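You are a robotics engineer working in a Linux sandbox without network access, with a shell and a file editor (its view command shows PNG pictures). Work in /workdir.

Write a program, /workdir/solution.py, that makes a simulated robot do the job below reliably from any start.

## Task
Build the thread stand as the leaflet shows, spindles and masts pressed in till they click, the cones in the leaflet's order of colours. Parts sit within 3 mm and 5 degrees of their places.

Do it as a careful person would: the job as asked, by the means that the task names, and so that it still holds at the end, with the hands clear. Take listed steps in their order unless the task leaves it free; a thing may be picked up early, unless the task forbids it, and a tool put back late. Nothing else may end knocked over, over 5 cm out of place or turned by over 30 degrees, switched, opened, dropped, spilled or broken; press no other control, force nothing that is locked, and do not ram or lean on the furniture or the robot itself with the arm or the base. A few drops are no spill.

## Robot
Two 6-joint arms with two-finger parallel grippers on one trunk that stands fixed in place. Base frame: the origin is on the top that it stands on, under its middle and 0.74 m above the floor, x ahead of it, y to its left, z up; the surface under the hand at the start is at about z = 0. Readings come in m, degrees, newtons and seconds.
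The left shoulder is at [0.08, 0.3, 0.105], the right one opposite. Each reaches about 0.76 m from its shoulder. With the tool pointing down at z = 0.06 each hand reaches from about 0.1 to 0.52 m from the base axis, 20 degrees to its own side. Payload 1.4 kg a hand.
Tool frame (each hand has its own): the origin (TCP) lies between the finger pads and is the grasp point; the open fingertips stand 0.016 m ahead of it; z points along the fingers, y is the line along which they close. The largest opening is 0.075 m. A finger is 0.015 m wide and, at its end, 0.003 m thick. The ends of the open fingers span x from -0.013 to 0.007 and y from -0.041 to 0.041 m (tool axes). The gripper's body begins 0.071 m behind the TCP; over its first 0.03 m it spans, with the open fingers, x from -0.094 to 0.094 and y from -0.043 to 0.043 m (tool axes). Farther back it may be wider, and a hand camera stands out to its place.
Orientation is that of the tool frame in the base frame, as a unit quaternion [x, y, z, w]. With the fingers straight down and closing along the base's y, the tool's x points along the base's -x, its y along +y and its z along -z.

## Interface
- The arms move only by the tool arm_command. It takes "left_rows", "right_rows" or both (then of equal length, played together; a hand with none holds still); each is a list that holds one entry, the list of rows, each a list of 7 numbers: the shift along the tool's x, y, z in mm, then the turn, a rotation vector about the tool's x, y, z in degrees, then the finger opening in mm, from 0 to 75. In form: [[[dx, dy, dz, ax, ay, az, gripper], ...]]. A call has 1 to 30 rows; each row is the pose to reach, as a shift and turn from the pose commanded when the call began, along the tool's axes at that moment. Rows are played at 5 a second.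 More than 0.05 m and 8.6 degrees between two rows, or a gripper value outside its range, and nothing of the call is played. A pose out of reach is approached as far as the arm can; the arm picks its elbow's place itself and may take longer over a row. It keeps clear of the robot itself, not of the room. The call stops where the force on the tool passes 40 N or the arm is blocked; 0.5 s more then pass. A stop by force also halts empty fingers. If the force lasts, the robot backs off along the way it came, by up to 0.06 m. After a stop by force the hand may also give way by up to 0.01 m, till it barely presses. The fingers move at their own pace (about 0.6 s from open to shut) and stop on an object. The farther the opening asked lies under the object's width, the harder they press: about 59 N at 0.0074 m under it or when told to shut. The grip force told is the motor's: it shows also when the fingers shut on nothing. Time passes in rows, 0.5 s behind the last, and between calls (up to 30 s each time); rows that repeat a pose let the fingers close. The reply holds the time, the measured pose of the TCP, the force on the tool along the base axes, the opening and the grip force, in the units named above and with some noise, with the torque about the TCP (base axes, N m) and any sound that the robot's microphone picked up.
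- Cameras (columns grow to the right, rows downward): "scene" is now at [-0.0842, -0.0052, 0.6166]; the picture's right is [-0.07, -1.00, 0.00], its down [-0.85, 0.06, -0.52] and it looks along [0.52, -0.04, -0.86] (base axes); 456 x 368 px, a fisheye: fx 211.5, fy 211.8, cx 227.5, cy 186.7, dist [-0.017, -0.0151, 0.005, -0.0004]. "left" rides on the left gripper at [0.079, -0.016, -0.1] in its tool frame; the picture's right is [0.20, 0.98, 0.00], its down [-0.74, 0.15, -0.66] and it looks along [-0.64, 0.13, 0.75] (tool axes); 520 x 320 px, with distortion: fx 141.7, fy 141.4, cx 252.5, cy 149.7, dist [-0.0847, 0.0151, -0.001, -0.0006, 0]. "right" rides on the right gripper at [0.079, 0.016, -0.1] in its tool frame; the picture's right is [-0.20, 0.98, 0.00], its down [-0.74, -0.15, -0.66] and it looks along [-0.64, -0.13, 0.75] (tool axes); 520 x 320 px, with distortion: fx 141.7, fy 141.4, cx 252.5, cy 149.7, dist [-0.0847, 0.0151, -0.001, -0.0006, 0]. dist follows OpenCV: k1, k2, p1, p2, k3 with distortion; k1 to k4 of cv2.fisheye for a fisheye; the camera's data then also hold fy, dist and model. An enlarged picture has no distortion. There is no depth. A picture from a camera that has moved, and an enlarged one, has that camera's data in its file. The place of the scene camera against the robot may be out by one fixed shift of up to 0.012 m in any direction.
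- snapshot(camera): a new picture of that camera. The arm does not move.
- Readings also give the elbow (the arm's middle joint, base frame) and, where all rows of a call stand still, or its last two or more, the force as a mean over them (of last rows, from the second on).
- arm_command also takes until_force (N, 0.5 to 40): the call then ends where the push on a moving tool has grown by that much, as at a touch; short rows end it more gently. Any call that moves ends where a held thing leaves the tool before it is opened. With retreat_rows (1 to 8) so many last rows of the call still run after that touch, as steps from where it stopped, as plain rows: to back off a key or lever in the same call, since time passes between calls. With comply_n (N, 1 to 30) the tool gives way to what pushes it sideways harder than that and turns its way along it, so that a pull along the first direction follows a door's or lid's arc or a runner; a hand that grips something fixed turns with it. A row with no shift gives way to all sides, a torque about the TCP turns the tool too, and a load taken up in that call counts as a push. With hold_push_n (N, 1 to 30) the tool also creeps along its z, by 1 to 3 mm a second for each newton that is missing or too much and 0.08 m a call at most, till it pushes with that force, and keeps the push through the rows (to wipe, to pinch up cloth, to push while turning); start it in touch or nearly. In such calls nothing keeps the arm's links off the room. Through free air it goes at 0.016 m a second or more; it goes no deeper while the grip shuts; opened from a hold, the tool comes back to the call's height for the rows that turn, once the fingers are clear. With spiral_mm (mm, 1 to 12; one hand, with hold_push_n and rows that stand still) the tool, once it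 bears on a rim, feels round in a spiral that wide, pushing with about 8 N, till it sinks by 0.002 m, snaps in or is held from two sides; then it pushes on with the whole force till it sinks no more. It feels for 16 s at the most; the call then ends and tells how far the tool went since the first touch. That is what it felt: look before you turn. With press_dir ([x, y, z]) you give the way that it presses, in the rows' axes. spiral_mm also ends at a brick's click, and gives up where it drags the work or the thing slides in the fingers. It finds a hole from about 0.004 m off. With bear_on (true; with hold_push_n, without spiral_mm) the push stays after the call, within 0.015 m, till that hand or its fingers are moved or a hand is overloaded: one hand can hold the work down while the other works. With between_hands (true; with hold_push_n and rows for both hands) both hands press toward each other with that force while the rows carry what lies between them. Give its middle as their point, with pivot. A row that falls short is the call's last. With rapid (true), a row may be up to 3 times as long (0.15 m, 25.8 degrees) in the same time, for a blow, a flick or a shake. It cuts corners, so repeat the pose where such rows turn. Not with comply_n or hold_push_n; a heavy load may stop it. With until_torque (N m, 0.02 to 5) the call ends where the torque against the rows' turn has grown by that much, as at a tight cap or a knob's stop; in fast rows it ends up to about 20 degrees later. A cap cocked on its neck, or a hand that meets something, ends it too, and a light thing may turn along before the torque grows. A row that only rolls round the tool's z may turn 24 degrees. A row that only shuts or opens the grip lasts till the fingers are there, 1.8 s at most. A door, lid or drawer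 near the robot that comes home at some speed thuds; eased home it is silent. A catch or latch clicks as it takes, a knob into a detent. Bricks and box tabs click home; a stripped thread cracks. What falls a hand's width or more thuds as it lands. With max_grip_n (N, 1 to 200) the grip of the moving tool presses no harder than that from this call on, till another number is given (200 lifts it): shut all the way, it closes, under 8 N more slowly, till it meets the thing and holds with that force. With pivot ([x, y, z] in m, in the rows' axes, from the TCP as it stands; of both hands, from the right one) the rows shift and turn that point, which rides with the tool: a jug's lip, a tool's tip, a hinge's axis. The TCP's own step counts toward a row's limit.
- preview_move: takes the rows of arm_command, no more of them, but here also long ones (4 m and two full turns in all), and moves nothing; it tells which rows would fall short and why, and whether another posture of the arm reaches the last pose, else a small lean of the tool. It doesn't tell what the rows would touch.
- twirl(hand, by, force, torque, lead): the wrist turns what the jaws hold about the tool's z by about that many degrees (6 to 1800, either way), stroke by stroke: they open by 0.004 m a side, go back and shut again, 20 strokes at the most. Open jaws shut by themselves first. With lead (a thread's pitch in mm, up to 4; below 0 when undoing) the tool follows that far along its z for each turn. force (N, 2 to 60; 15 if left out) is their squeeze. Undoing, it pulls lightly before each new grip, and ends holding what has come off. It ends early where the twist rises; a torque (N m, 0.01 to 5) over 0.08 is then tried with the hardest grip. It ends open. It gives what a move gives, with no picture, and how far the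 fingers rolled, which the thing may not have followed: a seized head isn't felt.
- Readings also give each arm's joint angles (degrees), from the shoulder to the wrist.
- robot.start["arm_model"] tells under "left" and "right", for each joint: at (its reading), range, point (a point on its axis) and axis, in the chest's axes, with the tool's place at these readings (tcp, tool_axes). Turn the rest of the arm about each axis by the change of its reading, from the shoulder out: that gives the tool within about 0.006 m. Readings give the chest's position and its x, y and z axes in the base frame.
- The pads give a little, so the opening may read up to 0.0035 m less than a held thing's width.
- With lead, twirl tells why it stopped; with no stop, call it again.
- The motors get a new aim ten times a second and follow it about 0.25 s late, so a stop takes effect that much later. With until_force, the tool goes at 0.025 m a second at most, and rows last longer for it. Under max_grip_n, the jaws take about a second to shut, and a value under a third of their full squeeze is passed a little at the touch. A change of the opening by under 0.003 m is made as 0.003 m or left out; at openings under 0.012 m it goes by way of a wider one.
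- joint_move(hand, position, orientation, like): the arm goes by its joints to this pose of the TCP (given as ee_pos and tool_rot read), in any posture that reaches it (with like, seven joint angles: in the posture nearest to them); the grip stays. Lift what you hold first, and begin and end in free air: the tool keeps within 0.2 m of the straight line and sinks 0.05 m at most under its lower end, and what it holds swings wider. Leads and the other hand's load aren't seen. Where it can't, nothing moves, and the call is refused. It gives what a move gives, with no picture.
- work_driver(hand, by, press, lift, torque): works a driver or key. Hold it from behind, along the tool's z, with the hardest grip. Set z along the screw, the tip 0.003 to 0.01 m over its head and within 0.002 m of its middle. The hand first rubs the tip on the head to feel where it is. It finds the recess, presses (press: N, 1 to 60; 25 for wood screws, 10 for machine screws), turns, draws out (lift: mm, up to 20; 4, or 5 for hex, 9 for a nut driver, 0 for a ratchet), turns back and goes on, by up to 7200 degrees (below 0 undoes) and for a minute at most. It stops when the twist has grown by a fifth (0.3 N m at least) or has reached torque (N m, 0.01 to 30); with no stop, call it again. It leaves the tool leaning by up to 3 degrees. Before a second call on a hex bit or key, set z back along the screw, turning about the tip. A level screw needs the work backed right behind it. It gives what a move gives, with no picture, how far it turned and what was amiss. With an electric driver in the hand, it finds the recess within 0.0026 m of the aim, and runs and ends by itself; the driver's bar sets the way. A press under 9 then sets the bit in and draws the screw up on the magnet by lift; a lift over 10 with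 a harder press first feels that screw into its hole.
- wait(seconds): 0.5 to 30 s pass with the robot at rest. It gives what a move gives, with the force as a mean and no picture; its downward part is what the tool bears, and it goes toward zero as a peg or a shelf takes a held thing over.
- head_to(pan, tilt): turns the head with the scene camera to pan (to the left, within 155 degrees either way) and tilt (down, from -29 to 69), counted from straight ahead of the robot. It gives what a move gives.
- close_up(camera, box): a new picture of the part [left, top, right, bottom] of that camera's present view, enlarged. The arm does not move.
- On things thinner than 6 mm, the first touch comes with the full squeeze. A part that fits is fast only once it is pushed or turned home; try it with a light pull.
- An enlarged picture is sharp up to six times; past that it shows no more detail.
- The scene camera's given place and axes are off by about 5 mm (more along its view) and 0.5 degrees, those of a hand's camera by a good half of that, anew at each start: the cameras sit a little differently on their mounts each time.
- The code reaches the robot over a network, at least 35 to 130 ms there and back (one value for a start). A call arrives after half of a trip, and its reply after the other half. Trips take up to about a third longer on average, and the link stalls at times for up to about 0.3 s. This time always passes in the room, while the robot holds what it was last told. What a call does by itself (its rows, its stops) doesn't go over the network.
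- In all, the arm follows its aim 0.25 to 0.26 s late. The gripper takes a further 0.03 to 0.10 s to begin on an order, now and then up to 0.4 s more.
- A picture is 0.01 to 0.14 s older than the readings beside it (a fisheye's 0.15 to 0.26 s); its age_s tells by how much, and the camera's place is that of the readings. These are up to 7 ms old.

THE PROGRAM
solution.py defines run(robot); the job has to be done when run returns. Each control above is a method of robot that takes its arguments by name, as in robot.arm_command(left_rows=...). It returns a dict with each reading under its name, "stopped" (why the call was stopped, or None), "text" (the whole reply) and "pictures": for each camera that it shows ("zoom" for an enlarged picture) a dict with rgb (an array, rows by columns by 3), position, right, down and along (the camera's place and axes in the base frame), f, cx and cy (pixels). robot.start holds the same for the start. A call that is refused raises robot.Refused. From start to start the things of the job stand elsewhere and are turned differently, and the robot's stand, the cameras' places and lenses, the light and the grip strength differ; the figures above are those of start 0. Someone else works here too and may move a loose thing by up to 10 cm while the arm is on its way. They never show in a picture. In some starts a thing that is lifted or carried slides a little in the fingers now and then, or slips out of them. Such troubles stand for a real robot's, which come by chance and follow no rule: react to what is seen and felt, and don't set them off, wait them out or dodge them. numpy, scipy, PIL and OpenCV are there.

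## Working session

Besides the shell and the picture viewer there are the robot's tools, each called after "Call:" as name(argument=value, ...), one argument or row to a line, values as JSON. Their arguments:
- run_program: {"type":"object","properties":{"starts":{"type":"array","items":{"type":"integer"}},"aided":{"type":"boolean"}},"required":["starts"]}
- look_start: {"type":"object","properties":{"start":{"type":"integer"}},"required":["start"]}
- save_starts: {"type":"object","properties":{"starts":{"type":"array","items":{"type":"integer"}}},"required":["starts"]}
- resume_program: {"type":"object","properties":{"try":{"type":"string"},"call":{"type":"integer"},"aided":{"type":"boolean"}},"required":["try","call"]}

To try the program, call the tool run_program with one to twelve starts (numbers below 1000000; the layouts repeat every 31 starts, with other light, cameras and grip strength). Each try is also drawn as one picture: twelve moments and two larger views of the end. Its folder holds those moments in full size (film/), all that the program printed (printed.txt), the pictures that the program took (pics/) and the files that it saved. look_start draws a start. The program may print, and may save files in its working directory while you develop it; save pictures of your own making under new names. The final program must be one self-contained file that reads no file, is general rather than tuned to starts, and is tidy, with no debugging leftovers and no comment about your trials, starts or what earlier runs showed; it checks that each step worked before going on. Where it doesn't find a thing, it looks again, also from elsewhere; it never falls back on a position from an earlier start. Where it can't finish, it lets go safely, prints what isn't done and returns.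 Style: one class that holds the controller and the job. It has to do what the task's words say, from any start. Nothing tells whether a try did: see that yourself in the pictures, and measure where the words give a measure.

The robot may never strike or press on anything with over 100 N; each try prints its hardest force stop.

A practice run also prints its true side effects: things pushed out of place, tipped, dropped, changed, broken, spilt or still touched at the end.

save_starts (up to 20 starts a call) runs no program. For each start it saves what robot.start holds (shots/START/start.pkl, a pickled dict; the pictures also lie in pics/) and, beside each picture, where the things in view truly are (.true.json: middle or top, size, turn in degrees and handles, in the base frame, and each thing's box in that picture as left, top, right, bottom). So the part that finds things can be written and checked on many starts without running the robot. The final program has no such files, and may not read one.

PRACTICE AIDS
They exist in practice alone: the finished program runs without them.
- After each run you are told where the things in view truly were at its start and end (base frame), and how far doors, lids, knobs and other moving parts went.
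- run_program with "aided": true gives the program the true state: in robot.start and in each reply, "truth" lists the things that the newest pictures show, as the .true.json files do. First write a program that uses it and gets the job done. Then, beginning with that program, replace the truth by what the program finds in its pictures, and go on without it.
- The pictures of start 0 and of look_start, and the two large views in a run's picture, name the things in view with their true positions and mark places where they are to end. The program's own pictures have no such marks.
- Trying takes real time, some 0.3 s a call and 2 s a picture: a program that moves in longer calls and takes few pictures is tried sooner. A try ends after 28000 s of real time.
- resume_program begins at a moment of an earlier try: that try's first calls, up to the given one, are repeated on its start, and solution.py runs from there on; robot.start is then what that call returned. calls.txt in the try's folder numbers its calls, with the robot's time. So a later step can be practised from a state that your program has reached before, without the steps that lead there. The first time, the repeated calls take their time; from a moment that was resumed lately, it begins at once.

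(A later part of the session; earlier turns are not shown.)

```bash
cd /workdir && ls && wc -l src/*.py && cp -r src src_v11 && awk 'length>120' src/*.py | head; grep -E "PRINT" runs/025_start198/log.txt | head -60
```

```text
__pycache__
a.txt
b.txt
d1.py
d2.py
d3.py
debug.py
dev.py
e1.py
e2.py
ed.py
exp.py
final.py
g1.py
g2.py
main.py
mk.sh
mont.py
pics
prof.out
ps_a.txt
ps_b.txt
psim.py
r1.pkl
r2.pkl
rep.py
rep2.py
replay.py
runs
shots
show.sh
solution.py
src
src_v1
src_v10
src_v2
src_v3
src_v4
src_v5
src_v6
src_v7
src_v8
src_v9
start0
t.py
t10.py
t11.py
t12.py
t13.py
t14.py
t15.py
t16.py
t17.py
t18.py
t19.py
t2.py
t20.py
t21.py
t22.py
t23.py
t24.py
t25.py
t26.py
t27.py
t28.py
t29.py
t3.py
t30.py
t31.py
t32.py
t33.py
t34.py
t35.py
t36.py
t37.py
t38.py
t39.py
t4.py
t40.py
t41.py
t42.py
t43.py
t44.py
t45.py
t46.py
t47.pkl
t47.py
t47b.py
t48.py
t49.py
t5.py
t50.py
t51.py
t52.py
t53.pkl
t53.py
t54.py
t55.py
t56.py
t57.pkl
t57.py
t58.py
t59.py
t6.py
t60.py
t61.py
t62.py
t63.py
t64.py
t65.py
t66.pkl
t66.py
t67.py
t68.py
t7.py
t8.py
t9.py
v1.py
v2.py
view
x_drop.py
x_ins.py
x_mast.py
x_mast2.py
x_prev.py
x_rods.py
x_skip.py
x_smoke.py
   174 src/10_kin.py
    87 src/20_view.py
   182 src/30_base.py
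   175 src/35_arm.py
   150 src/40_shapes.py
   163 src/50_fit.py
   329 src/55_find.py
   234 src/60_plan.py
   969 src/70_job.py
  2463 total
 145 PRINT trying again: a bar is not where it was
 169 PRINT trying again: the left arm stopped: stopped in row 5 (left hand): the held thing left the tool; the commanded pose is now the measured one
 208 PRINT trying again: the left arm stopped: stopped in row 1 (left hand): the force on the tool passed its limit at 40 N (the readings are from after the stop); the commanded pose is now the measured one
 234 PRINT trying again: the left arm stopped: stopped in row 1 (left hand): the force on the tool passed its limit at 40 N (the readings are from after the stop); the commanded pose is now the measured one
 394 PRINT the stand is built
```

```bash
cd /workdir && cat src/70_job.py
```

```text
# ---------------------------------------------------------------- the job

class Hitch(Exception):
    """A step did not go as it should."""


@contextmanager
def forgiving():
    """A hitch ends this block, and the job goes on."""
    try:
        yield
    except Hitch as hitch:
        print(f'trying again: {hitch}')


@contextmanager
def shunning(arm, T):
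    """If this block fails for any reason but a slip, later plans prefer other poses than T."""
    try:
        yield
    except Hitch as hitch:
        arm.shunned += [] if 'left the tool' in str(hitch) else [T] * (3 if 'reach' in str(hitch) else 1)
        raise


class Slot:
    """A place for a part: its pose in the base's frame, and how far above it the part engages."""

    def __init__(self, name, kind, T, entry=0.0, colour=None):
        self.name, self.kind, self.T, self.entry, self.colour = name, kind, T, entry, colour or COLOUR_OF[kind]
        self.pressed = self.done = False

    def part(self, base):
        return Thing(self.kind, base @ self.T, colour=self.colour)


def stand_slots(colours):
    """The places on the stand, in the leaflet's order."""
    steps = [('spindle', SPINDLE_HOLES, -0.016, 0.016), ('holder', SPINDLE_HOLES, 0.0, 0.085),
             ('cone', SPINDLE_HOLES, 0.0045, 0.08), ('mast', MAST_HOLES, -0.016, 0.016)]
    slots = [Slot(f'{kind} {k + 1}', kind, pose(hole + height * UP), entry, colours[k] if kind == 'cone' else None)
             for kind, holes, height, entry in steps for k, hole in enumerate(holes)]
    for slot in slots:
        slot.pressed = slot.colour == 'steel'
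    return slots + [Slot('the guide bar', 'bar', pose(0.134 * UP), 0.018)]


def within(misses, tolerance):
    """Whether these misses are within the tolerance sideways, and small in height."""
    return np.linalg.norm(misses[:, :2], axis=1).max() < tolerance and abs(misses[:, 2]).max() < 0.003


def parked_joints(hand):
    return np.array([98.0 * SIDE[hand], 12, 55, 80, 0, 0])


SQUEEZE = {'spindle': 200, 'mast': 200, 'holder': 25, 'cone': 20, 'bar': 40}
Lookout = namedtuple('Lookout', 'hand place yaw')
LOOKOUTS = [Lookout(hand, [x, y, 0.21], yaw) for hand, x, y, yaw in (
    ('right', 0.06, -0.28, 0), ('right', 0.09, -0.15, 70), ('right', -0.12, -0.3, -10), ('right', -0.2, -0.1, 80),
    ('left', 0.09, 0.2, -70), ('left', 0.03, 0.3, 0), ('left', -0.15, 0.4, 30), ('left', -0.2, 0.12, -80))]
ROUNDS, REGRIP, SCENE_DOUBT = 60, 3.0, 0.0012


class Job:
    def __init__(self, robot):
        self.robot = robot
        self.arms = [ArmState(hand, robot.start) for hand in ('right', 'left')]
        self.scene = self.base = self.bench = self.rack = None
        self.fixtures = HEAD_POST + [arm_links(hand, parked_joints(hand))[0] for hand in SIDE]
        self.loose, self.slots, self.mirages = [], [], []
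        self.clicked = False

    # ------------------------------------------------------------ moving

    def call(self, name, **arguments):
        reply = getattr(self.robot, name)(**arguments)
        for arm in self.arms:
            arm.update(reply)
        heard = [line for line in reply['text'].splitlines() if line.startswith('heard')]
        self.clicked |= any('snap' in line or 'click' in line for line in heard)
        return reply

    def play(self, arm, poses, **options):
        """Commands these poses, in rows short enough."""
        path = []
        for before, T in zip([arm.command] + poses, poses):
            distance, angle = gap(before, T)
            count = int(max(distance / 0.045, angle / 8)) + 1
            path += [blend(before, T, (k + 1) / count) for k in range(count)]
        for first in range(0, len(path), 30):
            steps = [inverse(arm.command) @ T for T in path[first:first + 30]]
            rows = [np.r_[1000 * D[:3, 3], np.degrees(rotvec(D[:3, :3])), 1000 * arm.opening].tolist() for D in steps]
            try:
                reply = self.call('arm_command', **{arm.hand + '_rows': [rows]}, **options)
            except self.robot.Refused as refusal:
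                raise Hitch(f'a move was refused: {refusal}')
            arm.command = path[first:first + 30][-1]
            if reply['stopped'] or 'out of reach' in reply['text']:
                self.lose_step()
                arm.halted = True
                if 'left the tool' in reply['text']:
                    arm.held = None
                raise Hitch(f"the {arm.hand} arm stopped: {reply['stopped'] or 'out of reach'}")

    def follow(self, arm, poses):
        """Takes the tool through these true poses; each joint's command leads by its friction and its load."""
        q, commands = arm.q, []
        lead = joints_for(arm.hand, arm.command) - bearing(arm, q)
        for T in poses:
            before, q = q, arm.joints_to(T)
            lead = np.clip(np.clip(lead, -FRICTION, FRICTION) + 4 * (q - before), -FRICTION, FRICTION)
            commands.append(tool_pose(arm.hand, bearing(arm, q) + lead))
        self.play(arm, commands + commands[-1:])

    def glide(self, arm, T, step=0.012):
        """Goes straight to T."""
        start = arm.tool
        distance, angle = gap(start, T)
        count = int(max(distance / step, angle / 4)) + 1
        self.follow(arm, [blend(start, T, (k + 1) / count) for k in range(count)])

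    def travel(self, arm, T):
        """Goes to T round whatever is in the way."""
        self.regain_step(arm)
        points = hand_points(arm.hand, round(1000 * max(arm.width, arm.opening)))
        if arm.held:
            points = np.vstack([points, apply(arm.held.T, arm.held.surface(0.008))])
        path = route(arm.hand, arm.tool, T, points, self.obstacles())
        self.follow(arm, [tool_pose(arm.hand, q) for q in path[1:]])

    def settle(self, arm, T, points, tolerance):
        """Brings these points of the tool where pose T has them, moving as few joints as will do."""
        boost, last = np.zeros(6), np.zeros(6)
        weights = np.r_[np.tile([2 / tolerance, 2 / tolerance, 1000], len(points)), 170, 170, 125]
        for _ in range(8):
            now = arm.tool
            misses, twist = apply(T, points) - apply(now, points), difference(T, now)[3:]
            if within(misses, tolerance) and np.linalg.norm(twist) < np.radians(1):
                return
            _, origins, axes = arm_chain(arm.hand, arm.q)
            J = np.vstack([joint_twists(origins, axes, p)[:3] for p in apply(now, points)] + [axes.T])
            J, wanted, options = np.radians(J) * weights[:, None], np.r_[misses.ravel(), twist] * weights, []
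            for use in np.array(list(product((True, False), repeat=6))[:-1]):
                step = np.zeros(6)
                step[use] = np.linalg.lstsq(J[:, use], wanted, rcond=None)[0]
                options.append((((J @ step - wanted) ** 2).sum() + ((J * JERK)[:, use] ** 2).sum(), step))
            step = min(options, key=lambda option: option[0])[1]
            way, before = np.sign(step), arm.q
            boost = np.where(way == last, boost, 0)
            idle = np.clip(joints_for(arm.hand, arm.command) - bearing(arm, before), -0.7 * FRICTION, 0.7 * FRICTION)
            q = bearing(arm, before) + np.where(way != 0, step + way * (FRICTION + boost), idle)
            self.play(arm, [tool_pose(arm.hand, np.clip(q, JOINT_LOW, JOINT_HIGH))])
            boost, last = boost + 0.12 * ((arm.q - before) * way < 0.5 * abs(step)), way

    def set_fingers(self, arm, opening, **options):
        arm.opening = opening
        self.play(arm, [arm.command], **options)

    def lose_step(self):
        """A stop or a joint move sets the commanded poses of both arms to about the measured ones."""
        for arm in self.arms:
            arm.command, arm.in_step = arm.read.copy(), False

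    def regain_step(self, arm):
        """A joint move on the spot makes this arm's commanded pose exactly known again."""
        if arm.in_step:
            return
        T = shifted(arm.read, 0.002 * UP)
        try:
            self.call('joint_move', hand=arm.hand, position=T[:3, 3].tolist(),
                      orientation=Rot.from_matrix(T[:3, :3]).as_quat().tolist())
            self.lose_step()
            arm.command, arm.in_step = T, True
        except self.robot.Refused:
            pass

    def rise(self, arm, height):
        start = arm.tool
        self.follow(arm, [tool_pose(arm.hand, raised(arm.hand, start, h)) for h in np.arange(0.01, height, 0.02)])
        arm.halted = False

    def hover(self, arm, point, yaw, tilt):
        """Goes to a point given in the workplace's frame; the hand leans more where it has to."""
        T = pose(apply(self.bench, point), tool_axes(yaw, tilt))
        self.travel(arm, tool_pose(arm.hand, raised(arm.hand, T, 0)))
        self.register(arm)

    def park(self, arm):
        T = tool_pose(arm.hand, parked_joints(arm.hand))
        if gap(arm.tool, T)[0] > 0.04:
            self.travel(arm, T)

    # ------------------------------------------------------------ seeing

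    def step(self):
        """The empty places of the leaflet's first step that is not done."""
        waiting = [slot for slot in self.slots if not slot.done]
        return [slot for slot in waiting if slot.kind == waiting[0].kind]

    def built(self):
        return [slot.part(self.base) for slot in self.slots if slot.done]

    def things(self, but=None):
        stand = [Thing('base', self.base)] + self.built() if self.base is not None else []
        return [t for t in stand + self.loose + ([self.rack] if self.rack else []) if t is not but]

    def obstacles(self, but=None):
        return self.fixtures + self.things(but)

    def clutter(self, but=None):
        """What hides a lying rod, or might be taken for one."""
        rim = Thing('rim', self.base, BASE_RIM)
        return [t for t in self.obstacles(but) if t.kind not in ('ground', 'base', 'rack')] + [rim]

    def floor(self, P):
        """The height of what things at these places rest on."""
        supports = [Thing('mat', self.bench, [MAT]), Thing('base', self.base)] + ([self.rack] if self.rack else [])
        return np.max([t.box[1, 2] * (t.distance(P * [1, 1, 0] + MAT_Z * UP) < 0.001) for t in supports], axis=0)

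    def zoom(self, arm, points, margin=0.0):
        """An enlarged picture of these points, by this arm's camera or, for None, by the scene camera."""
        wide = View(arm.lens, arm.camera_at(arm.q)[0]) if arm else self.scene
        points = np.array([p + d for p in points for d in margin * np.vstack([np.eye(3), -np.eye(3)])])
        points = points[(points - wide.eye) @ wide.T[:3, 2] > 0.5 * np.linalg.norm(points - wide.eye, axis=1)]
        if len(points) == 0:
            return None
        uv = np.clip(wide.project(points), 0, [wide.w, wide.h])
        box = np.r_[np.floor(uv.min(0)), np.ceil(uv.max(0))].astype(int)
        if min(box[2:] - box[:2]) < 8:
            return None
        picture = self.robot.close_up(camera=arm.hand if arm else 'scene', box=box.tolist())['pictures']['zoom']
        view = View(picture, wide.T, arm.white if arm else self.scene.white)
        view.cover = list(HEAD_POST)
        for other in self.arms:
            solids = hand_solids(other.hand, other.width)
            links = arm_links(other.hand, other.q + np.degrees(other.x[:6]))
            view.cover += [Thing('robot', other.tool, solids[:7] if other is arm else solids)]
            view.cover += links[:2] if other is arm else links
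        return view

    def sight(self, guess, reaches):
        """The base's pose near this guess, as the scene camera sees it, or None."""
        view = self.zoom(None, apply(guess, BASE_CORNERS), 0.015 + reaches[0])
        sighting = view and next(filter(None, (sight_base(view, guess, reach) for reach in reaches)), None)
        if sighting is None or sighting.marks < 3:
            return None

        def misses(x):
            return sighting.misses(self.scene.T, nudged(guess, np.array([x[0], x[1], 0, 0, 0, x[2]])))
        x = least_squares(misses, np.zeros(3), x_scale=0.01, loss='soft_l1', f_scale=0.4).x
        return nudged(guess, np.array([x[0], x[1], 0, 0, 0, x[2]])) if np.median(abs(misses(x))) < 0.5 else None

    def track_base(self, far=False):
        """Finds where the base lies now; with `far` also where it has been moved a long way."""
        base = self.sight(self.base, (0.006, 0.02))
        if base is None and far:
            sighted = (self.sight(guess, (0.03,)) for guess in base_guesses(self.overview()))
            base = next((T for T in sighted if T is not None), None)
        if base is not None:
            self.base = base

    def register(self, arm):
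        """Lets the hand's camera see the base, to learn where the hand truly is."""
        reach = min(0.05, 2.5 * np.linalg.norm(arm.doubts(self.base[:3, 3])) + 0.004)
        view = self.zoom(arm, apply(self.base, BASE_TOP), max(0.012, reach))
        if view is None:
            return False
        sighting = sight_base(view, self.base, reach)
        if sighting is None and 0.012 <= reach < 0.025:
            sighting = sight_base(view, self.base, 0.011)
        if not (sighting and arm.learn(arm.joints_of(view.data), sighting.view.T, sighting.information(self.base))):
            return False
        if arm.white is None:
            arm.white = white_of(sighting.view, self.base)
        return True

    def look_at(self, part, arm=None, margin=0.025):
        """The loose part as it lies now, or None if it is not there. It also shows the arm where its hand is."""
        near, far = arm and self.zoom(arm, part.points(), margin), self.zoom(None, part.points(), 0.02)
        views, others = [view for view in (near, far) if view], self.things(part)
        if near:
            near.doubts = arm.doubts(part.centre, SCENE_DOUBT)
        found = views and (self.fit_lying_rod if part.view else self.fit_at_rest)(part, views, others)
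        if not found:
            return None
        return found.at(shifted(found.T, -arm.adjust(found.centre, -found.drift, SCENE_DOUBT))) if near else found

    def fit_at_rest(self, part, views, others):
        found = fit(part, views, resting_spread(part, 0.005), others)
        if len(views) > 1 and (part.lean > 25 or found.match < 0.45):
            free = fit(fit(part, views, motions(0.007, 7), others), views, motions(0.003, 3), others)
            found = max(found, free, key=lambda f: f.match)
        if len(views) > 1 and part.lean > 25 and found.match < 0.45 and part.kind in ('cone', 'holder'):
            free = fit_anyhow(part, views, others)
            found = free if free.match > 0.47 and min(t.distance(free.centre) for t in others) > 0.004 else found
        if part.kind == 'bar':
            rolled = found.turned([0, 1, 0], np.copysign(90, found.T[2, 0]))
            rolled = fit(rolled, views, resting_spread(found, 0.003), others)
            found = max(found, rolled, key=lambda f: f.match * (0.3 + np.mean([eyelet_share(v, f) for v in views])))
< truncated lines 303-673 >
...g = arm.loose_opening = plan.take.opening
            with shunning(arm, plan.take.T):
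                self.travel(arm, shifted(plan.take.T, plan.take.free))
            self.register(arm)
            before, part = plan.part, self.look_at(plan.part, arm)
            self.replace(before, part)
            if part is None:
                self.mirages.append(before)
                raise Hitch(f'a {before.kind} is not where it was')
            if gap(before.T, part.T)[0] < 0.006 and gap(before.T, part.T)[1] < 7:
                take = plan.take._replace(T=part.T @ inverse(before.T) @ plan.take.T)
                return plan._replace(part=part, take=take)
            plan = self.plan(part, plan.targets, [arm], plan.cost + 6)
            if plan is None:
                raise Hitch(f'a {part.kind} lies otherwise than thought')
        raise Hitch(f'a {part.kind} does not keep still')

    def take(self, plan):
        """Grips the part and lifts it. The fingertips touch the ground beside a lying rod."""
        arm, part, T = plan.arm, plan.part, plan.take.T
        for share in (0.75, 0.15):
            self.glide(arm, shifted(T, share * plan.take.free))
            if gap(arm.tool, shifted(T, share * plan.take.free))[0] > 0.009:
                arm.halted = True
                raise Hitch(f'something is in the way to the {part.kind}')
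        if part.kind in RODS and part.lean > 45:
            self.settle(arm, shifted(T, 0.15 * plan.take.free), np.zeros((1, 3)), 0.0015)
            self.glide(arm, shifted(T, -0.004 * UP), 0.004)
        else:
            self.glide(arm, T, 0.005)
            self.settle(arm, T, np.zeros((1, 3)), 0.0015)
        self.set_fingers(arm, 0.0, max_grip_n=SQUEEZE[part.kind])
        self.replace(part, None)
        arm.presses = 0
        if not 0.5 * plan.grip.width < arm.width < plan.grip.width + 0.005:
            raise Hitch(f'the fingers did not close on the {part.kind}')
        held, grip = inverse(arm.tool) @ part.T, inverse(part.T) @ T
        R = swing(held[:3, :3] @ grip[:3, 1], [0, 1, 0]) @ held[:3, :3]
        arm.held = part.at(pose(apply(held, grip[:3, 3]) * [1, 0, 1] - R @ grip[:3, 3], R))
        self.lift(arm, part, plan.take.carry)

    def in_rack(self, part):
        return bool(self.rack) and part.kind in RODS and self.rack.distance(part.T[:3, 3]) < -0.005

    def lift(self, arm, part, carry):
        """Lifts the gripped part. A rod that leans in its hole is first set upright, or the rack would come along."""
        start = arm.tool
        if self.in_rack(part):
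            pivot = apply(part.T, 0.008 * UP)
            start = pose(pivot, swing(part.T[:3, 2], UP)) @ pose(-pivot) @ start
            self.glide(arm, start, 0.004)
        self.glide(arm, shifted(start, carry))
        if self.in_rack(part) and self.rack_hangs(part.T[:3, 3]):
            self.glide(arm, start)
            arm.held = None
            raise Hitch(f'the {part.kind} sticks in the rack')

    def rack_hangs(self, socket):
        """Whether the rack is seen lifted at this socket."""
        view, others = self.zoom(None, self.rack.points(), 0.04), self.things(self.rack)
        still = fit(self.rack, [view], resting_spread(self.rack, 0.003), others, 2)
        lifted = self.rack.at(shifted(self.rack.T, 0.012 * UP))
        lifted = fit(lifted, [view], motions([0.004, 0.004, 0.01], [4, 5, 2]), others)
        height = apply(lifted.T @ inverse(self.rack.T), socket)[2] - socket[2]
        return lifted.match > max(still.match + 0.08, 0.4) and height > 0.012

    def tool_for(self, arm, goal, near):
        """The tool's pose that puts the held part at `goal`, turned about its axis to lie nearest to `near`."""
        spin = heading((inverse(goal) @ near @ arm.held.T)[:3, 0])
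        if arm.held.kind == 'bar':
            spin = 180 * round(spin / 180)
        return goal @ pose([0, 0, 0], turn(UP, spin)) @ inverse(arm.held.T)

    def guiding_points(self, arm):
        return apply(arm.held.T, MAST_HOLES if arm.held.kind == 'bar' else np.zeros((1, 3)))

    def heights_over(self, arm, slot):
        return (apply(arm.tool, self.guiding_points(arm)) - (self.base @ slot.T)[:3, 3])[:, 2]

    def on_pins(self, slot, doubt):
        """The bar's place on the masts' pins as they stand; the masts may lean by about `doubt` degrees."""
        offsets = []
        for hole, mast in zip(apply(self.base, MAST_HOLES), [part for part in self.built() if part.kind == 'mast']):
            spread = motions(np.zeros(3), [0.3 + doubt, doubt, 0], about=hole, centre=mast.centre)
            now = fit(mast, [self.zoom(None, mast.points(), 0.012)], spread, self.things())
            offsets.append(apply(now.T - mast.T, [0, 0, mast.height]) * (now.match > LEAST_MATCH['mast']))
        yaw = (offsets[1] - offsets[0]) @ self.base[:3, 0] / np.ptp(MAST_HOLES[:, 1])
        return nudged(self.base @ slot.T, np.r_[np.mean(offsets, axis=0)[:2], 0, 0, 0, yaw])

    def shoulder_turn(self, arm, q):
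        """The turn of the shoulder alone that lowers the held part, at posture q, by a millimetre."""
        before, after = (apply(tool_pose(arm.hand, q + k * SHOULDER), self.guiding_points(arm)) for k in (0, 1))
        return SHOULDER * 0.001 / (before - after)[:, 2].mean()

    def dip(self, arm, millimetres):
        """Lowers the held part by the shoulder alone: joints that start together do not keep step."""
        before = joints_for(arm.hand, arm.command)
        after = bearing(arm, arm.q) + millimetres * self.shoulder_turn(arm, arm.q) + 1.6 * FRICTION
        self.play(arm, [tool_pose(arm.hand, before + t * SHOULDER * (after - before)) for t in (0.4, 0.7, 1)])

    def aim(self, arm, slot, way, goal):
        """Holds the part, by sight, where a dip will take it into the mouth of `goal`."""
        tolerance = 0.0015 if slot.kind == 'cone' else 0.0007 if slot.kind == 'bar' else 0.0005
        self.regain_step(arm)
        for attempt in range(5):
            self.register(arm)
            if not self.gauge(arm):
                raise Hitch(f'{slot.name} is not to be seen in the fingers')
            q = arm.joints_to(shifted(self.tool_for(arm, goal, way.T), (slot.entry + 0.002) * UP))
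            height = np.clip(1000 * (self.heights_over(arm, slot).mean() - slot.entry), 4.5, 7)
            T, points = arm.tool_at(q - (height - 2) * self.shoulder_turn(arm, q)), self.guiding_points(arm)
            misses = apply(T, points) - apply(arm.tool, points)
            if attempt and within(misses, 1.4 * tolerance):
                return
            if abs(misses).max() > 0.004:
                self.glide(arm, T)
            self.settle(arm, T, points, tolerance)

    def press(self, arm, slot, way):
        """Pushes a rod straight down, harder and harder, till it clicks."""
        seat, self.clicked = self.tool_for(arm, self.base @ slot.T, way.T), False
        arm.presses += 1
        try:
            for force in range(6, 34, 3):
                height = self.heights_over(arm, slot)[0]
                if self.clicked or height < -0.008 or force > 12 and height > slot.entry - 0.005:
                    break
                q = pushing(arm.hand, arm.joints_to(shifted(seat, height * UP)), arm.held.T[:3, 3], force)
                self.play(arm, [tool_pose(arm.hand, np.clip(q, JOINT_LOW + 0.5, JOINT_HIGH - 0.5))] * 2)
            self.play(arm, [blend(arm.command, arm.read, t) for t in (0.4, 0.7, 0.9)])
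        except Hitch:
            if arm.held is None:
                raise
        return self.clicked

    def insert(self, arm, way):
        """Puts the held part into or onto its place. After a miss it aims anew, and a little to the sides."""
        slot = way.slot
        along = unit((self.base @ slot.T)[:3, 3] * [1, 1, 0] - self.scene.eye * [1, 1, 0])
        across = cross(UP, along)
        for tries, offset in enumerate((0, 0, -along, along, across, -across, -2 * along, 2 * along)):
            if arm.presses > 2:
                arm.held = arm.held.turned([1, 0, 0], 180)
                arm.held.votes, arm.presses = 1.0, 0
                raise Hitch(f'{slot.name} does not click, so it may be upside down')
            self.track_base()
            goal = self.on_pins(slot, 0.1 + 0.1 * tries) if slot.kind == 'bar' else self.base @ slot.T
            goal = shifted(goal, 0.001 * offset)
            self.aim(arm, slot, way, goal)
            seat, self.clicked = self.tool_for(arm, goal, way.T), False
            self.dip(arm, 1000 * (self.heights_over(arm, slot).mean() - slot.entry) + 4.5)
            self.glide(arm, shifted(seat, (slot.entry - 0.01) * UP), 0.004)
            depth = slot.entry - self.heights_over(arm, slot).max()
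            if slot.pressed and depth > 0.0037 and (self.clicked or self.press(arm, slot, way)):
                return
            if not slot.pressed and depth > 0.0055:
                self.glide(arm, shifted(seat, 0.0005 * UP), 0.007)
                if self.heights_over(arm, slot).max() < 0.008:
                    return
            unsure = slot.pressed and (arm.presses > 0 or tries % 3 == 2)
            self.glide(arm, shifted(seat, (slot.entry + (0.025 if unsure else 0.008)) * UP), 0.007)
            if unsure:
                self.gauge(arm, unsure)
        raise Hitch(f'{slot.name} does not go in')

    def true_up(self, arm, way):
        """The masts give a little and stay as they are pushed, so the seated bar is led to its very place by sight."""
        bar, spread = way.slot.part(self.base), motions([0.002, 0.003, 0], [0, 0, 0.5], self.base[:3, :3])
        for _ in range(12):
            now, gripped = fit(bar, [self.zoom(None, bar.points(), 0.012)], spread, self.things()), arm.opening == 0
            misses = apply(bar.T - now.T, MAST_HOLES) * (now.match > LEAST_MATCH['bar'])
            if within(misses, 0.001 if gripped else 0.0016) == gripped:
                self.set_fingers(arm, way.opening if gripped else 0.0)
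            elif gripped:
                held = inverse(arm.tool) @ now.T
                self.settle(arm, bar.T @ inverse(held), apply(held, MAST_HOLES), 0.0006)
            else:
                return
        self.set_fingers(arm, way.opening)

    def back_out(self, arm, slot):
        """Draws the held part straight off the place; one that does not come is to be let go where it is."""
        def depth():
            return slot.entry - self.heights_over(arm, slot).min() if arm.held else -np.inf

        for _ in range(3):
            with forgiving():
                if depth() > -0.004:
                    self.glide(arm, shifted(arm.tool, (depth() + 0.02) * UP), 0.007)
        if depth() > 0:
            arm.held = None

    def set_down(self, arm, way):
        """Lowers the held part till it rests on the free place."""
        part = arm.held.at(way.T @ arm.held.T)
        self.glide(arm, shifted(way.T, (self.floor(part.centre) - part.box[0, 2] - 0.001) * UP), 0.006)

    def put(self, arm, targets, unsure=True):
        """Brings the held part to one of the targets, and lets it go there."""
        def find_way():
            return self.way_to(targets, arm, Grip(inverse(arm.held.T), arm.width + 0.0015), self.obstacles())

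        for _ in range(3):
            way, before = find_way(), arm.held.T
            if way is None:
                raise Hitch(f'the {arm.held.kind} cannot be put down in this grip')
            with shunning(arm, way.T):
                self.travel(arm, shifted(way.T, way.carry))
            self.register(arm)
            self.gauge(arm, unsure)
            if gap(before, arm.held.T)[0] < 0.006 and gap(before, arm.held.T)[1] < 6:
                break
        try:
            with shunning(arm, way.T):
                (self.insert if way.slot.entry else self.set_down)(arm, way)
        except Hitch:
            self.back_out(arm, way.slot)
            raise
        part, arm.held, way.slot.done = arm.held.at(arm.tool @ arm.held.T), None, True
        self.set_fingers(arm, way.opening)
        if way.slot is self.slots[-1]:
            self.true_up(arm, way)
        self.glide(arm, shifted(arm.tool, way.free))
        if part.kind in RODS and abs(part.lean - 90) < 45:
            self.park(arm)
            part.view = self.zoom(None, part.points(), 0.06)
            self.loose.append(part)

    def carry_out(self, plan):
        """Takes a part and puts it in its place; if that fails with the part in the hand, it is set down."""
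        arm = plan.arm
        with forgiving():
            arm.failures += 1
            if arm.failures % 3 == 0:
                arm.forget()
                self.calibrate_arm(arm)
            plan = self.approach(plan)
            with shunning(arm, plan.take.T):
                self.take(plan)
            self.put(arm, plan.targets, not self.in_rack(plan.part))
            arm.failures = 0
        for aside in (False, True, True):
            with forgiving():
                if arm.held:
                    self.rise(arm, 0.04)
                    self.put(arm, self.places_aside(arm.held) if aside else plan.targets)
        self.stand_clear(arm)

    def stand_clear(self, arm):
        """Opens the hand, lifts it off whatever it is at, and takes the arm out of the way."""
        for _ in range(3):
            with forgiving():
                part, arm.held = arm.held and arm.held.at(arm.tool @ arm.held.T), None
                if part:
                    self.glide(arm, shifted(arm.tool, (self.floor(part.centre) - part.box[0, 2]) * UP))
                if arm.opening == 0 or arm.halted:
                    self.set_fingers(arm, arm.loose_opening)
                    self.rise(arm, 0.08)
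                return self.park(arm)

    # ------------------------------------------------------------ the whole

    def build(self):
        stuck = 0
        for _ in range(ROUNDS):
            self.track_base(far=True)
            self.survey()
            if not self.inspect():
                continue
            slots = self.step()
            if not slots or stuck > 2:
                return
            try:
                self.seek([slots[0].kind])
                plan = self.choose(slots)
            except Hitch as hitch:
                print(f'looking again: {hitch}')
                self.loose, self.mirages, stuck = [t for t in self.loose if t.kind != slots[0].kind], [], stuck + 1
                for arm in self.arms:
                    self.stand_clear(arm)
                continue
            self.carry_out(plan)

    def run(self):
        try:
            self.prepare()
            self.build()
        except Exception as trouble:
            print(f'giving up: {trouble}')
        for arm in self.arms:
            self.stand_clear(arm)
        waiting = [slot.name for slot in self.slots if not slot.done]
        print('not done: ' + ', '.join(waiting or ['the stand']) if waiting or not self.slots else 'the stand is built')


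def run(robot):
    Job(robot).run()
```

```bash
cd /workdir && sed -n 300,675p src/70_job.py
```

```text
            rolled = found.turned([0, 1, 0], np.copysign(90, found.T[2, 0]))
            rolled = fit(rolled, views, resting_spread(found, 0.003), others)
            found = max(found, rolled, key=lambda f: f.match * (0.3 + np.mean([eyelet_share(v, f) for v in views])))
        return found if found.match > LEAST_MATCH[part.kind] else None

    def fit_lying_rod(self, rod, views, others):
        """The rod where the nearest view agrees with the one that it was found in, with its point where that shows."""
        found = rested(rod, [views[0], rod.view], self.obstacles(rod), self.clutter(rod))
        if found.match < LEAST_STEEL:
            return None
        spread = motions([0.001, 0.001, 0.0003], [0.3, 0.3, 1])
        found = fit_ends(found, views, spread, others, self.base)
        flipped = found.turned([1, 0, 0], 180)
        votes = rod.votes + sum(taper(view, found, others) - taper(view, flipped, others)
                                for view in (views if rod.votes else views + [rod.view]))
        found.votes = flipped.votes = abs(votes)
        return found if votes > 0 else fit(flipped, views, spread, others)

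    def search(self, overview, arm, kind, colour, count):
        """Looks closely at each patch of the colour in the overview, till `count` such parts are known."""
        part, found = Thing(kind, np.eye(4), colour=colour), []
        printed = [t for t in self.fixtures if t.kind == 'leaflet']
        alike = [t for t in self.things() if t.colour == part.colour or t.kind == 'base' and kind != 'holder']
        area = Thing('area', self.bench, [OWN_AREA])
        for point in patches(overview, part.colour, 0.008, area, printed + alike)[:count + 4] if count > 0 else ():
            if any(t.distance(point) < 0.012 for t in found):
                continue
            view = self.zoom(arm, [point], 1.3 * part.radius + 0.01)
            thing = view and identify(part, view, point, self.things() + found, self.floor)
            if self.credible(thing) and area.distance(thing.centre * [1, 1, 0]) < 0.005 and min(
                    t.distance(thing.centre) for t in self.things() + found + printed) > 0.004:
                found.append(thing)
            if sum(t.match > 0.5 for t in found) >= count:
                break
        return sorted(found, key=lambda t: -t.match)[:max(count, 0)]

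    def overview(self, arm=None):
        return self.zoom(arm, apply(self.bench, OWN_AREA.surface(0.05)))

    def missing(self, kind, colour=None):
        """How many such parts are neither on the stand nor known to lie anywhere."""
        return (sum(slot.kind == kind and colour in (None, slot.colour) for slot in self.slots)
                - sum(thing.kind == kind and colour in (None, thing.colour) for thing in self.things()))

    def search_rack(self, overview):
        """Finds the rack, and the missing rods that stand in it."""
        before, now = self.rack, self.rack and self.look_at(self.rack)
        self.rack = None
        self.rack = now or next(iter(self.search(overview, None, 'rack', None, 1)), before)
        if before and gap(before.T, self.rack.T)[0] > 0.005:
            self.loose = [t for t in self.loose if t.kind not in RODS]
        rods = [Thing(kind, self.rack.T @ pose(socket)) for kind, socket in RACK_SOCKETS if self.rack]
        self.search_places(rods, before is not None)

    def search_stand(self):
        """Finds missing parts of the present step that have fallen into one of its places."""
        slots = self.step()
        self.search_places([Thing(slot.kind, shifted(self.base, 0.006 * slot.pressed * UP) @ slot.T, colour=colour)
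                            for slot in slots for colour in sorted({s.colour for s in slots})], True)

    def search_places(self, guesses, fallen):
        """Looks for missing parts at these poses. A rod that has fallen into a hole may lean far."""
        for part in guesses:
            if self.missing(part.kind, part.colour) > 0 and all(level_gap(t.T, part.T) > 0.01 for t in self.loose):
                view = fallen and part.kind in RODS and self.zoom(None, part.points(), 0.5 * part.height)
                if view:
                    stuck = leant(part, view, np.r_[part.T[:2, 3], self.floor(part.centre)], self.things())
                    part = stuck if stuck.match > 0.5 and self.apart(stuck) else part
                self.loose += filter(self.credible, [self.look_at(part)])

    def glimpses(self, arm):
        """What looks like a missing rod to one camera, as it goes over the workplace piece by piece."""
        rods = [Thing(kind, np.eye(4)) for kind in RODS if self.missing(kind) > 0]
        supports, known, found = self.obstacles(), self.clutter(), []
        for rod, place in product(rods, apply(self.bench, TILES)):
            view = (arm is None or np.linalg.norm(place - arm.tool[:3, 3]) < 0.38) and self.zoom(arm, [place], 0.14)
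            for guess in steel_streaks(view, place, rod, known) if view else ():
                now = rested(guess, [view], supports, known)
                now.view = view
                found += [now] if now.match > LEAST_STEEL else []
            view = arm is None and self.zoom(None, [place, place + rod.height * UP], 0.11)
            for guess in upright_streaks(view, place, rod, self.built() + self.loose, self.floor) if view else ():
                spread = motions([0.005, 0.001, 0.0003], [0.5, 0.5, 0], turn(UP, heading(guess.centre - view.eye)))
                now = fit(guess, [view], spread, self.things(), 2)
                found += [now] if now.match > 0.54 and now.seen > 0.4 else []
        return sorted(found, key=lambda t: -t.match * t.height)

    def search_rods(self, arm):
        """Looks for missing rods that lie or stand about, and checks each from elsewhere with a hand's camera."""
        for rod in self.glimpses(arm)[:6]:
            nearest = sorted(LOOKOUTS, key=lambda out: np.linalg.norm(apply(self.bench, out.place) - rod.centre))
            for lookout in nearest[:3]:
                if self.missing(rod.kind) > 0 and self.credible(rod) and self.apart(rod):
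                    other = self.look_out(lookout)
                    if rod.view is None or np.linalg.norm(rod.view.eye - apply(other.tool, other.mount[:3, 3])) > 0.08:
                        now = self.look_at(rod, other, 0.07)
                        if now and self.apart(now):
                            self.loose.append(now)
                            break
            else:
                self.mirages.append(rod)

    def apart(self, rod):
        """Whether this rod is another than those that are known."""
        return all(t.distance(rod.points(0.01)).mean() > 0.008 for t in self.things() if t.kind in RODS)

    def credible(self, part):
        """Whether this is a part, and not one that a closer look has shown to be none."""
        return part and all(t.kind != part.kind or np.linalg.norm(t.centre - part.centre) > 0.006 for t in self.mirages)

    def survey(self, arm=None):
        """Checks that the loose parts are where they were, and looks for those that are missing."""
        overview = self.overview(arm)
        if overview is None:
            return
        for part in [t for t in self.loose if t.colour != 'steel' and arm is None]:
            now = fit(part, [overview], resting_spread(part, 0.002), self.things(part), 1)
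            if now.seen > 0.3 and (now.match < 0.3 or gap(now.T, part.T)[0] > 0.006):
                self.replace(part, self.look_at(part))
        for kind, colour in [('bar', None), ('holder', None)] + [('cone', colour) for colour in THREADS]:
            self.loose += self.search(overview, arm, kind, colour, self.missing(kind, colour))
        if arm is None:
            if max(map(self.missing, RODS)) > 0:
                self.search_rack(overview)
            self.search_stand()

    def look_out(self, lookout):
        arm, other = sorted(self.arms, key=lambda a: a.hand != lookout.hand)
        self.park(other)
        self.hover(arm, lookout.place, lookout.yaw, 25)
        return arm

    def seek(self, kinds):
        """Looks round, also with the hands' cameras, till no part of these kinds is missing."""
        for lookout in [None] + LOOKOUTS:
            if max(map(self.missing, kinds)) <= 0:
                break
            arm = lookout and self.look_out(lookout)
            if arm:
                self.survey(arm)
            self.search_rods(arm)
        for arm in self.arms:
            self.park(arm)

    def replace(self, part, now):
        self.loose = [t for t in self.loose if t is not part] + ([now] if now else [])

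    def inspect(self):
        """Whether the uppermost parts sit in their places. One that is caught out of it counts as loose."""
        done, parts = [slot for slot in self.slots if slot.done], self.built()
        view = parts and self.zoom(None, np.vstack([part.outline for part in parts]), 0.015)
        for k, (slot, part) in enumerate(zip(done, parts)):
            if any(t.kind != 'bar' and level_gap(t.T, part.T) < 0.012 for t in parts[k + 1:] + self.loose):
                continue
            now = fit(part, [view], motions([0.001, 0.001, 0.003], [2, 2, 0.3]), self.things(), 2)
            if not seated(now, part):
                closer = self.zoom(None, part.points(), 0.05)
                now = fit(part, [closer], motions([0.002, 0.002, 0.015], [5, 5, 1]), self.things())
                astray = now.match > 0.5 and not seated(now, part)
                slot.done = not astray and (slot.pressed or seated(now, part) or now.seen < 0.2)
                self.loose += [now] if astray else []
        return all(slot.done for slot in done)

    def gauge(self, arm, unsure=False):
        """Measures how the part lies in the fingers, and where the hand is with it. With `unsure`, a rod may have
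        been gripped far from the place that was meant."""
        others, unsure = self.built() if arm.held.kind == 'mast' else [], unsure and arm.held.kind in RODS
        for widen in (1, 3, 8):
            tool = arm.tool
            part = arm.held.at(tool @ arm.held.T)
            spread = motions(np.array([0.002 * widen, 0.0007, 0.002 * widen]), [0.7, 2.5 * widen, 0.7], tool[:3, :3],
                             tool[:3, 3], part.centre)
            near, far = (self.zoom(camera, part.points(), 0.008 * widen + 0.02 * unsure) for camera in (arm, None))
            if far:
                far.doubts = arm.doubts(part.centre)
            views = [view for view in (near, far) if view]
            found = fit_ends(part, views, spread, others, self.base) if unsure else fit(part, views, spread, others)
            if found.match > (0.4 if part.kind in RODS else 0.26):
                arm.held = found.at(inverse(tool) @ found.T)
                arm.adjust(found.centre, found.drift)
                return True
        return False

    # ------------------------------------------------------------ getting ready

    def calibrate_mount(self, arm):
        """Finds how the camera sits on the hand, by the fingertips against the wall."""
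        for yaw in (10, -10, 25):
            yaw *= SIDE[arm.hand]
            self.travel(arm, pose(arm_foot(arm.hand) + turn(UP, yaw) @ [0.3, 0, 0.32], tool_axes(yaw, 78)))
            view = self.zoom(arm, apply(arm.tool, fingertips(arm.width)), 0.014)
            mount = mount_from_fingertips(View(view.data, arm.given_mount), arm.width)
            if mount is not None:
                arm.mount = mount
                return

    def find_base(self):
        for pan, tilt in ((-5, 55), (15, 55), (-25, 50)):
            self.call('head_to', pan=pan, tilt=tilt)
            self.scene = View(self.robot.snapshot(camera='scene')['pictures']['scene'])
            for guess in base_guesses(self.scene):
                sighting = sight_base(self.zoom(None, apply(guess, BASE_CORNERS), 0.03), guess, 0.04)
                if sighting and sighting.marks >= 9:
                    self.base = level_frame(self.scene.T @ inverse(sighting.view.T) @ guess)
                    self.scene = self.scene.moved(self.base @ inverse(guess) @ sighting.view.T)
                    sighting = sight_base(self.zoom(None, apply(self.base, BASE_CORNERS), 0.015), self.base, 0.006)
                    self.scene = View(self.scene.data, sighting.view.T, white_of(sighting.view, self.base))
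                    return
        raise Hitch('the base is not to be seen')

    def read_leaflet(self):
        leaflet = next(t for t in self.fixtures if t.kind == 'leaflet')
        for points in (apply(leaflet.T, LEAFLET_CONES.reshape(-1, 3)), leaflet.outline):
            order = colour_order(self.zoom(None, points, 0.02), leaflet.T)
            if order:
                return order
        raise Hitch('the colours on the leaflet could not be read')

    def calibrate_arm(self, arm):
        """Shows the base to the hand's camera from several sides."""
        side = SIDE[arm.hand]
        for place, yaw, tilt in (([-0.08, 0.1, 0.2], 25, 25), ([0.0, 0.05, 0.24], 0, 35), ([0.0, -0.03, 0.2], 25, 40),
                                 ([0.05, 0.1, 0.2], -20, 25), ([0.0, 0.3, 0.22], -65, 15)):
            point = np.array(place) * [1, side, 1]
            self.hover(arm, point, heading(apply(self.bench, point) - arm_foot(arm.hand)) + yaw * side, tilt)
        self.park(arm)
        if arm.white is None:
            raise Hitch(f'the {arm.hand} camera does not see the base')

    def prepare(self):
        for arm in self.arms:
            self.rise(arm, 0.2)
            self.calibrate_mount(arm)
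            self.park(arm)
        self.find_base()
        self.bench = self.base
        self.fixtures += [Thing('ground', np.eye(4), [Block((-0.3, 1), (-1, 1), (-0.2, 0))]),
                          Thing('ground', self.bench, [MAT]), Thing('rest', self.bench, BAR_REST),
                          Thing('leaflet', self.bench @ LEAFLET_PLACE, [LEAFLET])]
        self.fixtures += [Thing('leaflet', self.bench @ T, [block]) for T, block in NEIGHBOURS]
        self.slots = stand_slots(self.read_leaflet())
        self.survey()
        for arm in self.arms:
            self.calibrate_arm(arm)
        self.seek(SQUEEZE)

    # ------------------------------------------------------------ choosing

    def lift_for(self, part):
        """The straight way by which a part comes free of what it stands in or on."""
        foot = apply(inverse(self.base), part.T[:3, 3])
        entries = [slot.entry + slot.T[2, 3] - foot[2] for slot in self.slots
                   if slot.kind == part.kind and np.linalg.norm(foot[:2] - slot.T[:2, 3]) < 0.01 and part.lean < 30]
        return max([0.04] + [entry + 0.018 for entry in entries]) * UP

    def way_to(self, targets, arm, grip, obstacles, bound=NEVER):
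        """The cheapest way to bring a part in this grip to one of the targets: slots, each with its price."""
        best = None
        for slot, price in sorted(targets, key=lambda target: target[1]):
            if price >= bound or slot.entry and not grip.camera_below and slot.kind != 'bar':
                continue
            part = slot.part(self.base)
            eased = part.kind == 'holder' and not slot.entry and part.lean < 10
            carry, eye = ((slot.entry + 0.018) * UP, self.scene.eye) if slot.entry else (0.04 * UP, None)
            way = best_way(arm, part, grip.eased() if eased else grip, carry, obstacles, bound - price, eye,
                           slot.pressed)
            if way:
                bound = way.cost + price
                best = way._replace(cost=bound, slot=slot)
        return best

    def plan(self, part, targets, arms, bound=NEVER, but=None):
        """The cheapest plan to take the part to one of the targets."""
        best, obstacles, lift = None, self.obstacles(but or part), self.lift_for(part)
        beside = [Thing('ground', t.T, t.solids) if t.kind in ('base', 'rack') and part.lean > 45
                  and t.distance(part.centre) < 0.015 and t.box[1, 2] < part.centre[2] else t for t in obstacles]
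        least = min([NEVER] + [price for _, price in targets])
        for grip, arm in product(grips(part.kind), arms):
            left = bound - grip.cost
            take = left > least and best_way(arm, part, grip, lift, beside, left - least)
            put = take and self.way_to(targets, arm, grip, obstacles, left - take.cost)
            if put:
                bound = grip.cost + take.cost + put.cost
                best = Plan(bound, arm, part, grip, take, put, targets)
        return best

    def free_places(self, part):
        """Level places within easy reach that have the most room round them."""
        others = [t for t in self.obstacles(part) if t.kind != 'ground']
        places = grid(np.arange(-0.28, 0.16, 0.02), np.arange(-0.36, 0.52, 0.02), MAT_Z - BASE_Z).reshape(-1, 3)
        to_edge = abs(Block(*zip(MAT.low[:2], MAT.high[:2]), (-1, 1)).distance(places))
        places = apply(self.bench, places[to_edge > 0.03])
        reach = np.min([abs(np.linalg.norm((places - arm_foot(hand))[:, :2], axis=1) - 0.31) for hand in SIDE], axis=0)
        room = np.min([t.distance(places + 0.01 * UP) for t in others], axis=0)
        parked = [link for hand in SIDE for link in arm_links(hand, parked_joints(hand))]
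        in_view = clearances(np.linspace(places, self.scene.eye, 24, axis=1), parked + HEAD_POST, 0.04)
        merit = np.minimum(room, 0.09) - 0.3 * np.maximum(reach - 0.04, 0) + 2 * in_view
        for _ in range(4):
            place = places[np.argmax(merit)]
            merit[np.linalg.norm(places - place, axis=1) < 0.11] = -1
            yield place

    def spots(self, part, lying):
        """Slots where the part may be set down for a while, lying or standing. A rod on its point will soon lie."""
        poses, entry, turns = [], 0.0, resting_turns(part.kind, heading(self.bench[:3, 1]))
        if part.kind in RODS and not lying:
            poses = [self.rack.T @ pose(socket) for kind, socket in RACK_SOCKETS if self.rack and kind == part.kind]
            entry = 0.018
        elif part.kind == 'bar' and not lying:
            poses = [self.bench @ BAR_ON_REST]
        else:
            turns = turns if part.kind == 'bar' else turns[1:] if lying else turns[:1]
            for place, R in product(self.free_places(part), turns + [turn([1, 0, 0], 180)] * (part.kind in RODS)):
                height = self.floor(place) - ((part.corners - part.middle) @ R.T)[:, 2].min()
                poses.append(pose(np.r_[place[:2], height] - R @ part.middle, R))
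        others = [t for t in self.obstacles(part) if t.kind not in ('ground', 'rest', 'rack' if entry else '')]
        return [Slot('a free place', part.kind, inverse(self.base) @ T, entry, part.colour) for T in poses
                if clearances(part.at(T).points()[None], others)[0] > 0.012]

    def places_aside(self, part):
        """Targets for setting the part down, better standing than lying."""
        return [(spot, REGRIP * lying) for lying in (False, True) for spot in self.spots(part, lying)]

    def detour(self, part, targets, bound):
        """A plan that first sets the part down where it is better to take."""
        best, aside = None, []
        for lying in (False, True):
            onward, limit = targets + aside, bound - REGRIP
            for spot in self.spots(part, lying):
                then = self.plan(spot.part(self.base), onward, self.arms, limit, part)
                if then:
                    aside, limit = aside + [(spot, REGRIP + then.cost)], min(limit, then.cost + 3)
            best = self.plan(part, aside, self.arms, bound) or best
            bound = best.cost if best else bound
        return best

    def make_room(self, part):
        """A plan that takes away a loose thing that lies close beside the part."""
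        for other in self.loose:
            if other.kind not in RODS and other is not part and other.distance(part.points(0.01)).min() < 0.03:
                targets = [(spot, price) for spot, price in self.places_aside(other)
                           if spot.part(self.base).distance(part.points(0.01)).min() > 0.05]
                plan = self.plan(other, targets, self.arms, 20)
                if plan:
                    return plan

    def choose(self, slots):
        """The plan for the next part of this step. What lies on the base is in the way, and goes first."""
        parts = [t for t in self.loose if t.kind == slots[0].kind]
        base = Thing('base', self.base)
        in_way = [t for t in parts if base.distance(t.points()).min() < 0.003 and t.centre[2] > BASE_Z]
        options = []
        for part in sorted(in_way or parts, key=lambda t: (not t.askew, (t.lean < 45) == (t.kind == 'cone'))):
            others = [t for t in self.loose if t is not part]
            targets = [(slot, 0.0) for slot in slots if slot.colour == part.colour
                       and all(t.distance(slot.part(self.base).points(0.01)).min() > 0.002 for t in others)][:1]
            plan = self.plan(part, targets, self.arms)
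            if plan and plan.cost < (15 if part.askew else 5):
                return plan
            options.append((plan.cost if plan else NEVER, part, targets, plan))
        for cost, part, targets, plan in sorted(options, key=lambda option: option[0]):
            plan = cost > 9 and self.detour(part, targets, cost) or plan
            plan = (not plan or plan.take.cost > 15) and self.make_room(part) or plan
            if plan:
                return plan
        raise Hitch(f'there is no way to take a {slots[0].kind}')

    # ------------------------------------------------------------ handling

    def approach(self, plan):
        """Brings the open hand near the part and looks at it. Gives the plan for the part as it lies now."""
        arm = plan.arm
        for _ in range(4):
            arm.opening = arm.loose_opening = plan.take.opening
            with shunning(arm, plan.take.T):
                self.travel(arm, shifted(plan.take.T, plan.take.free))
```

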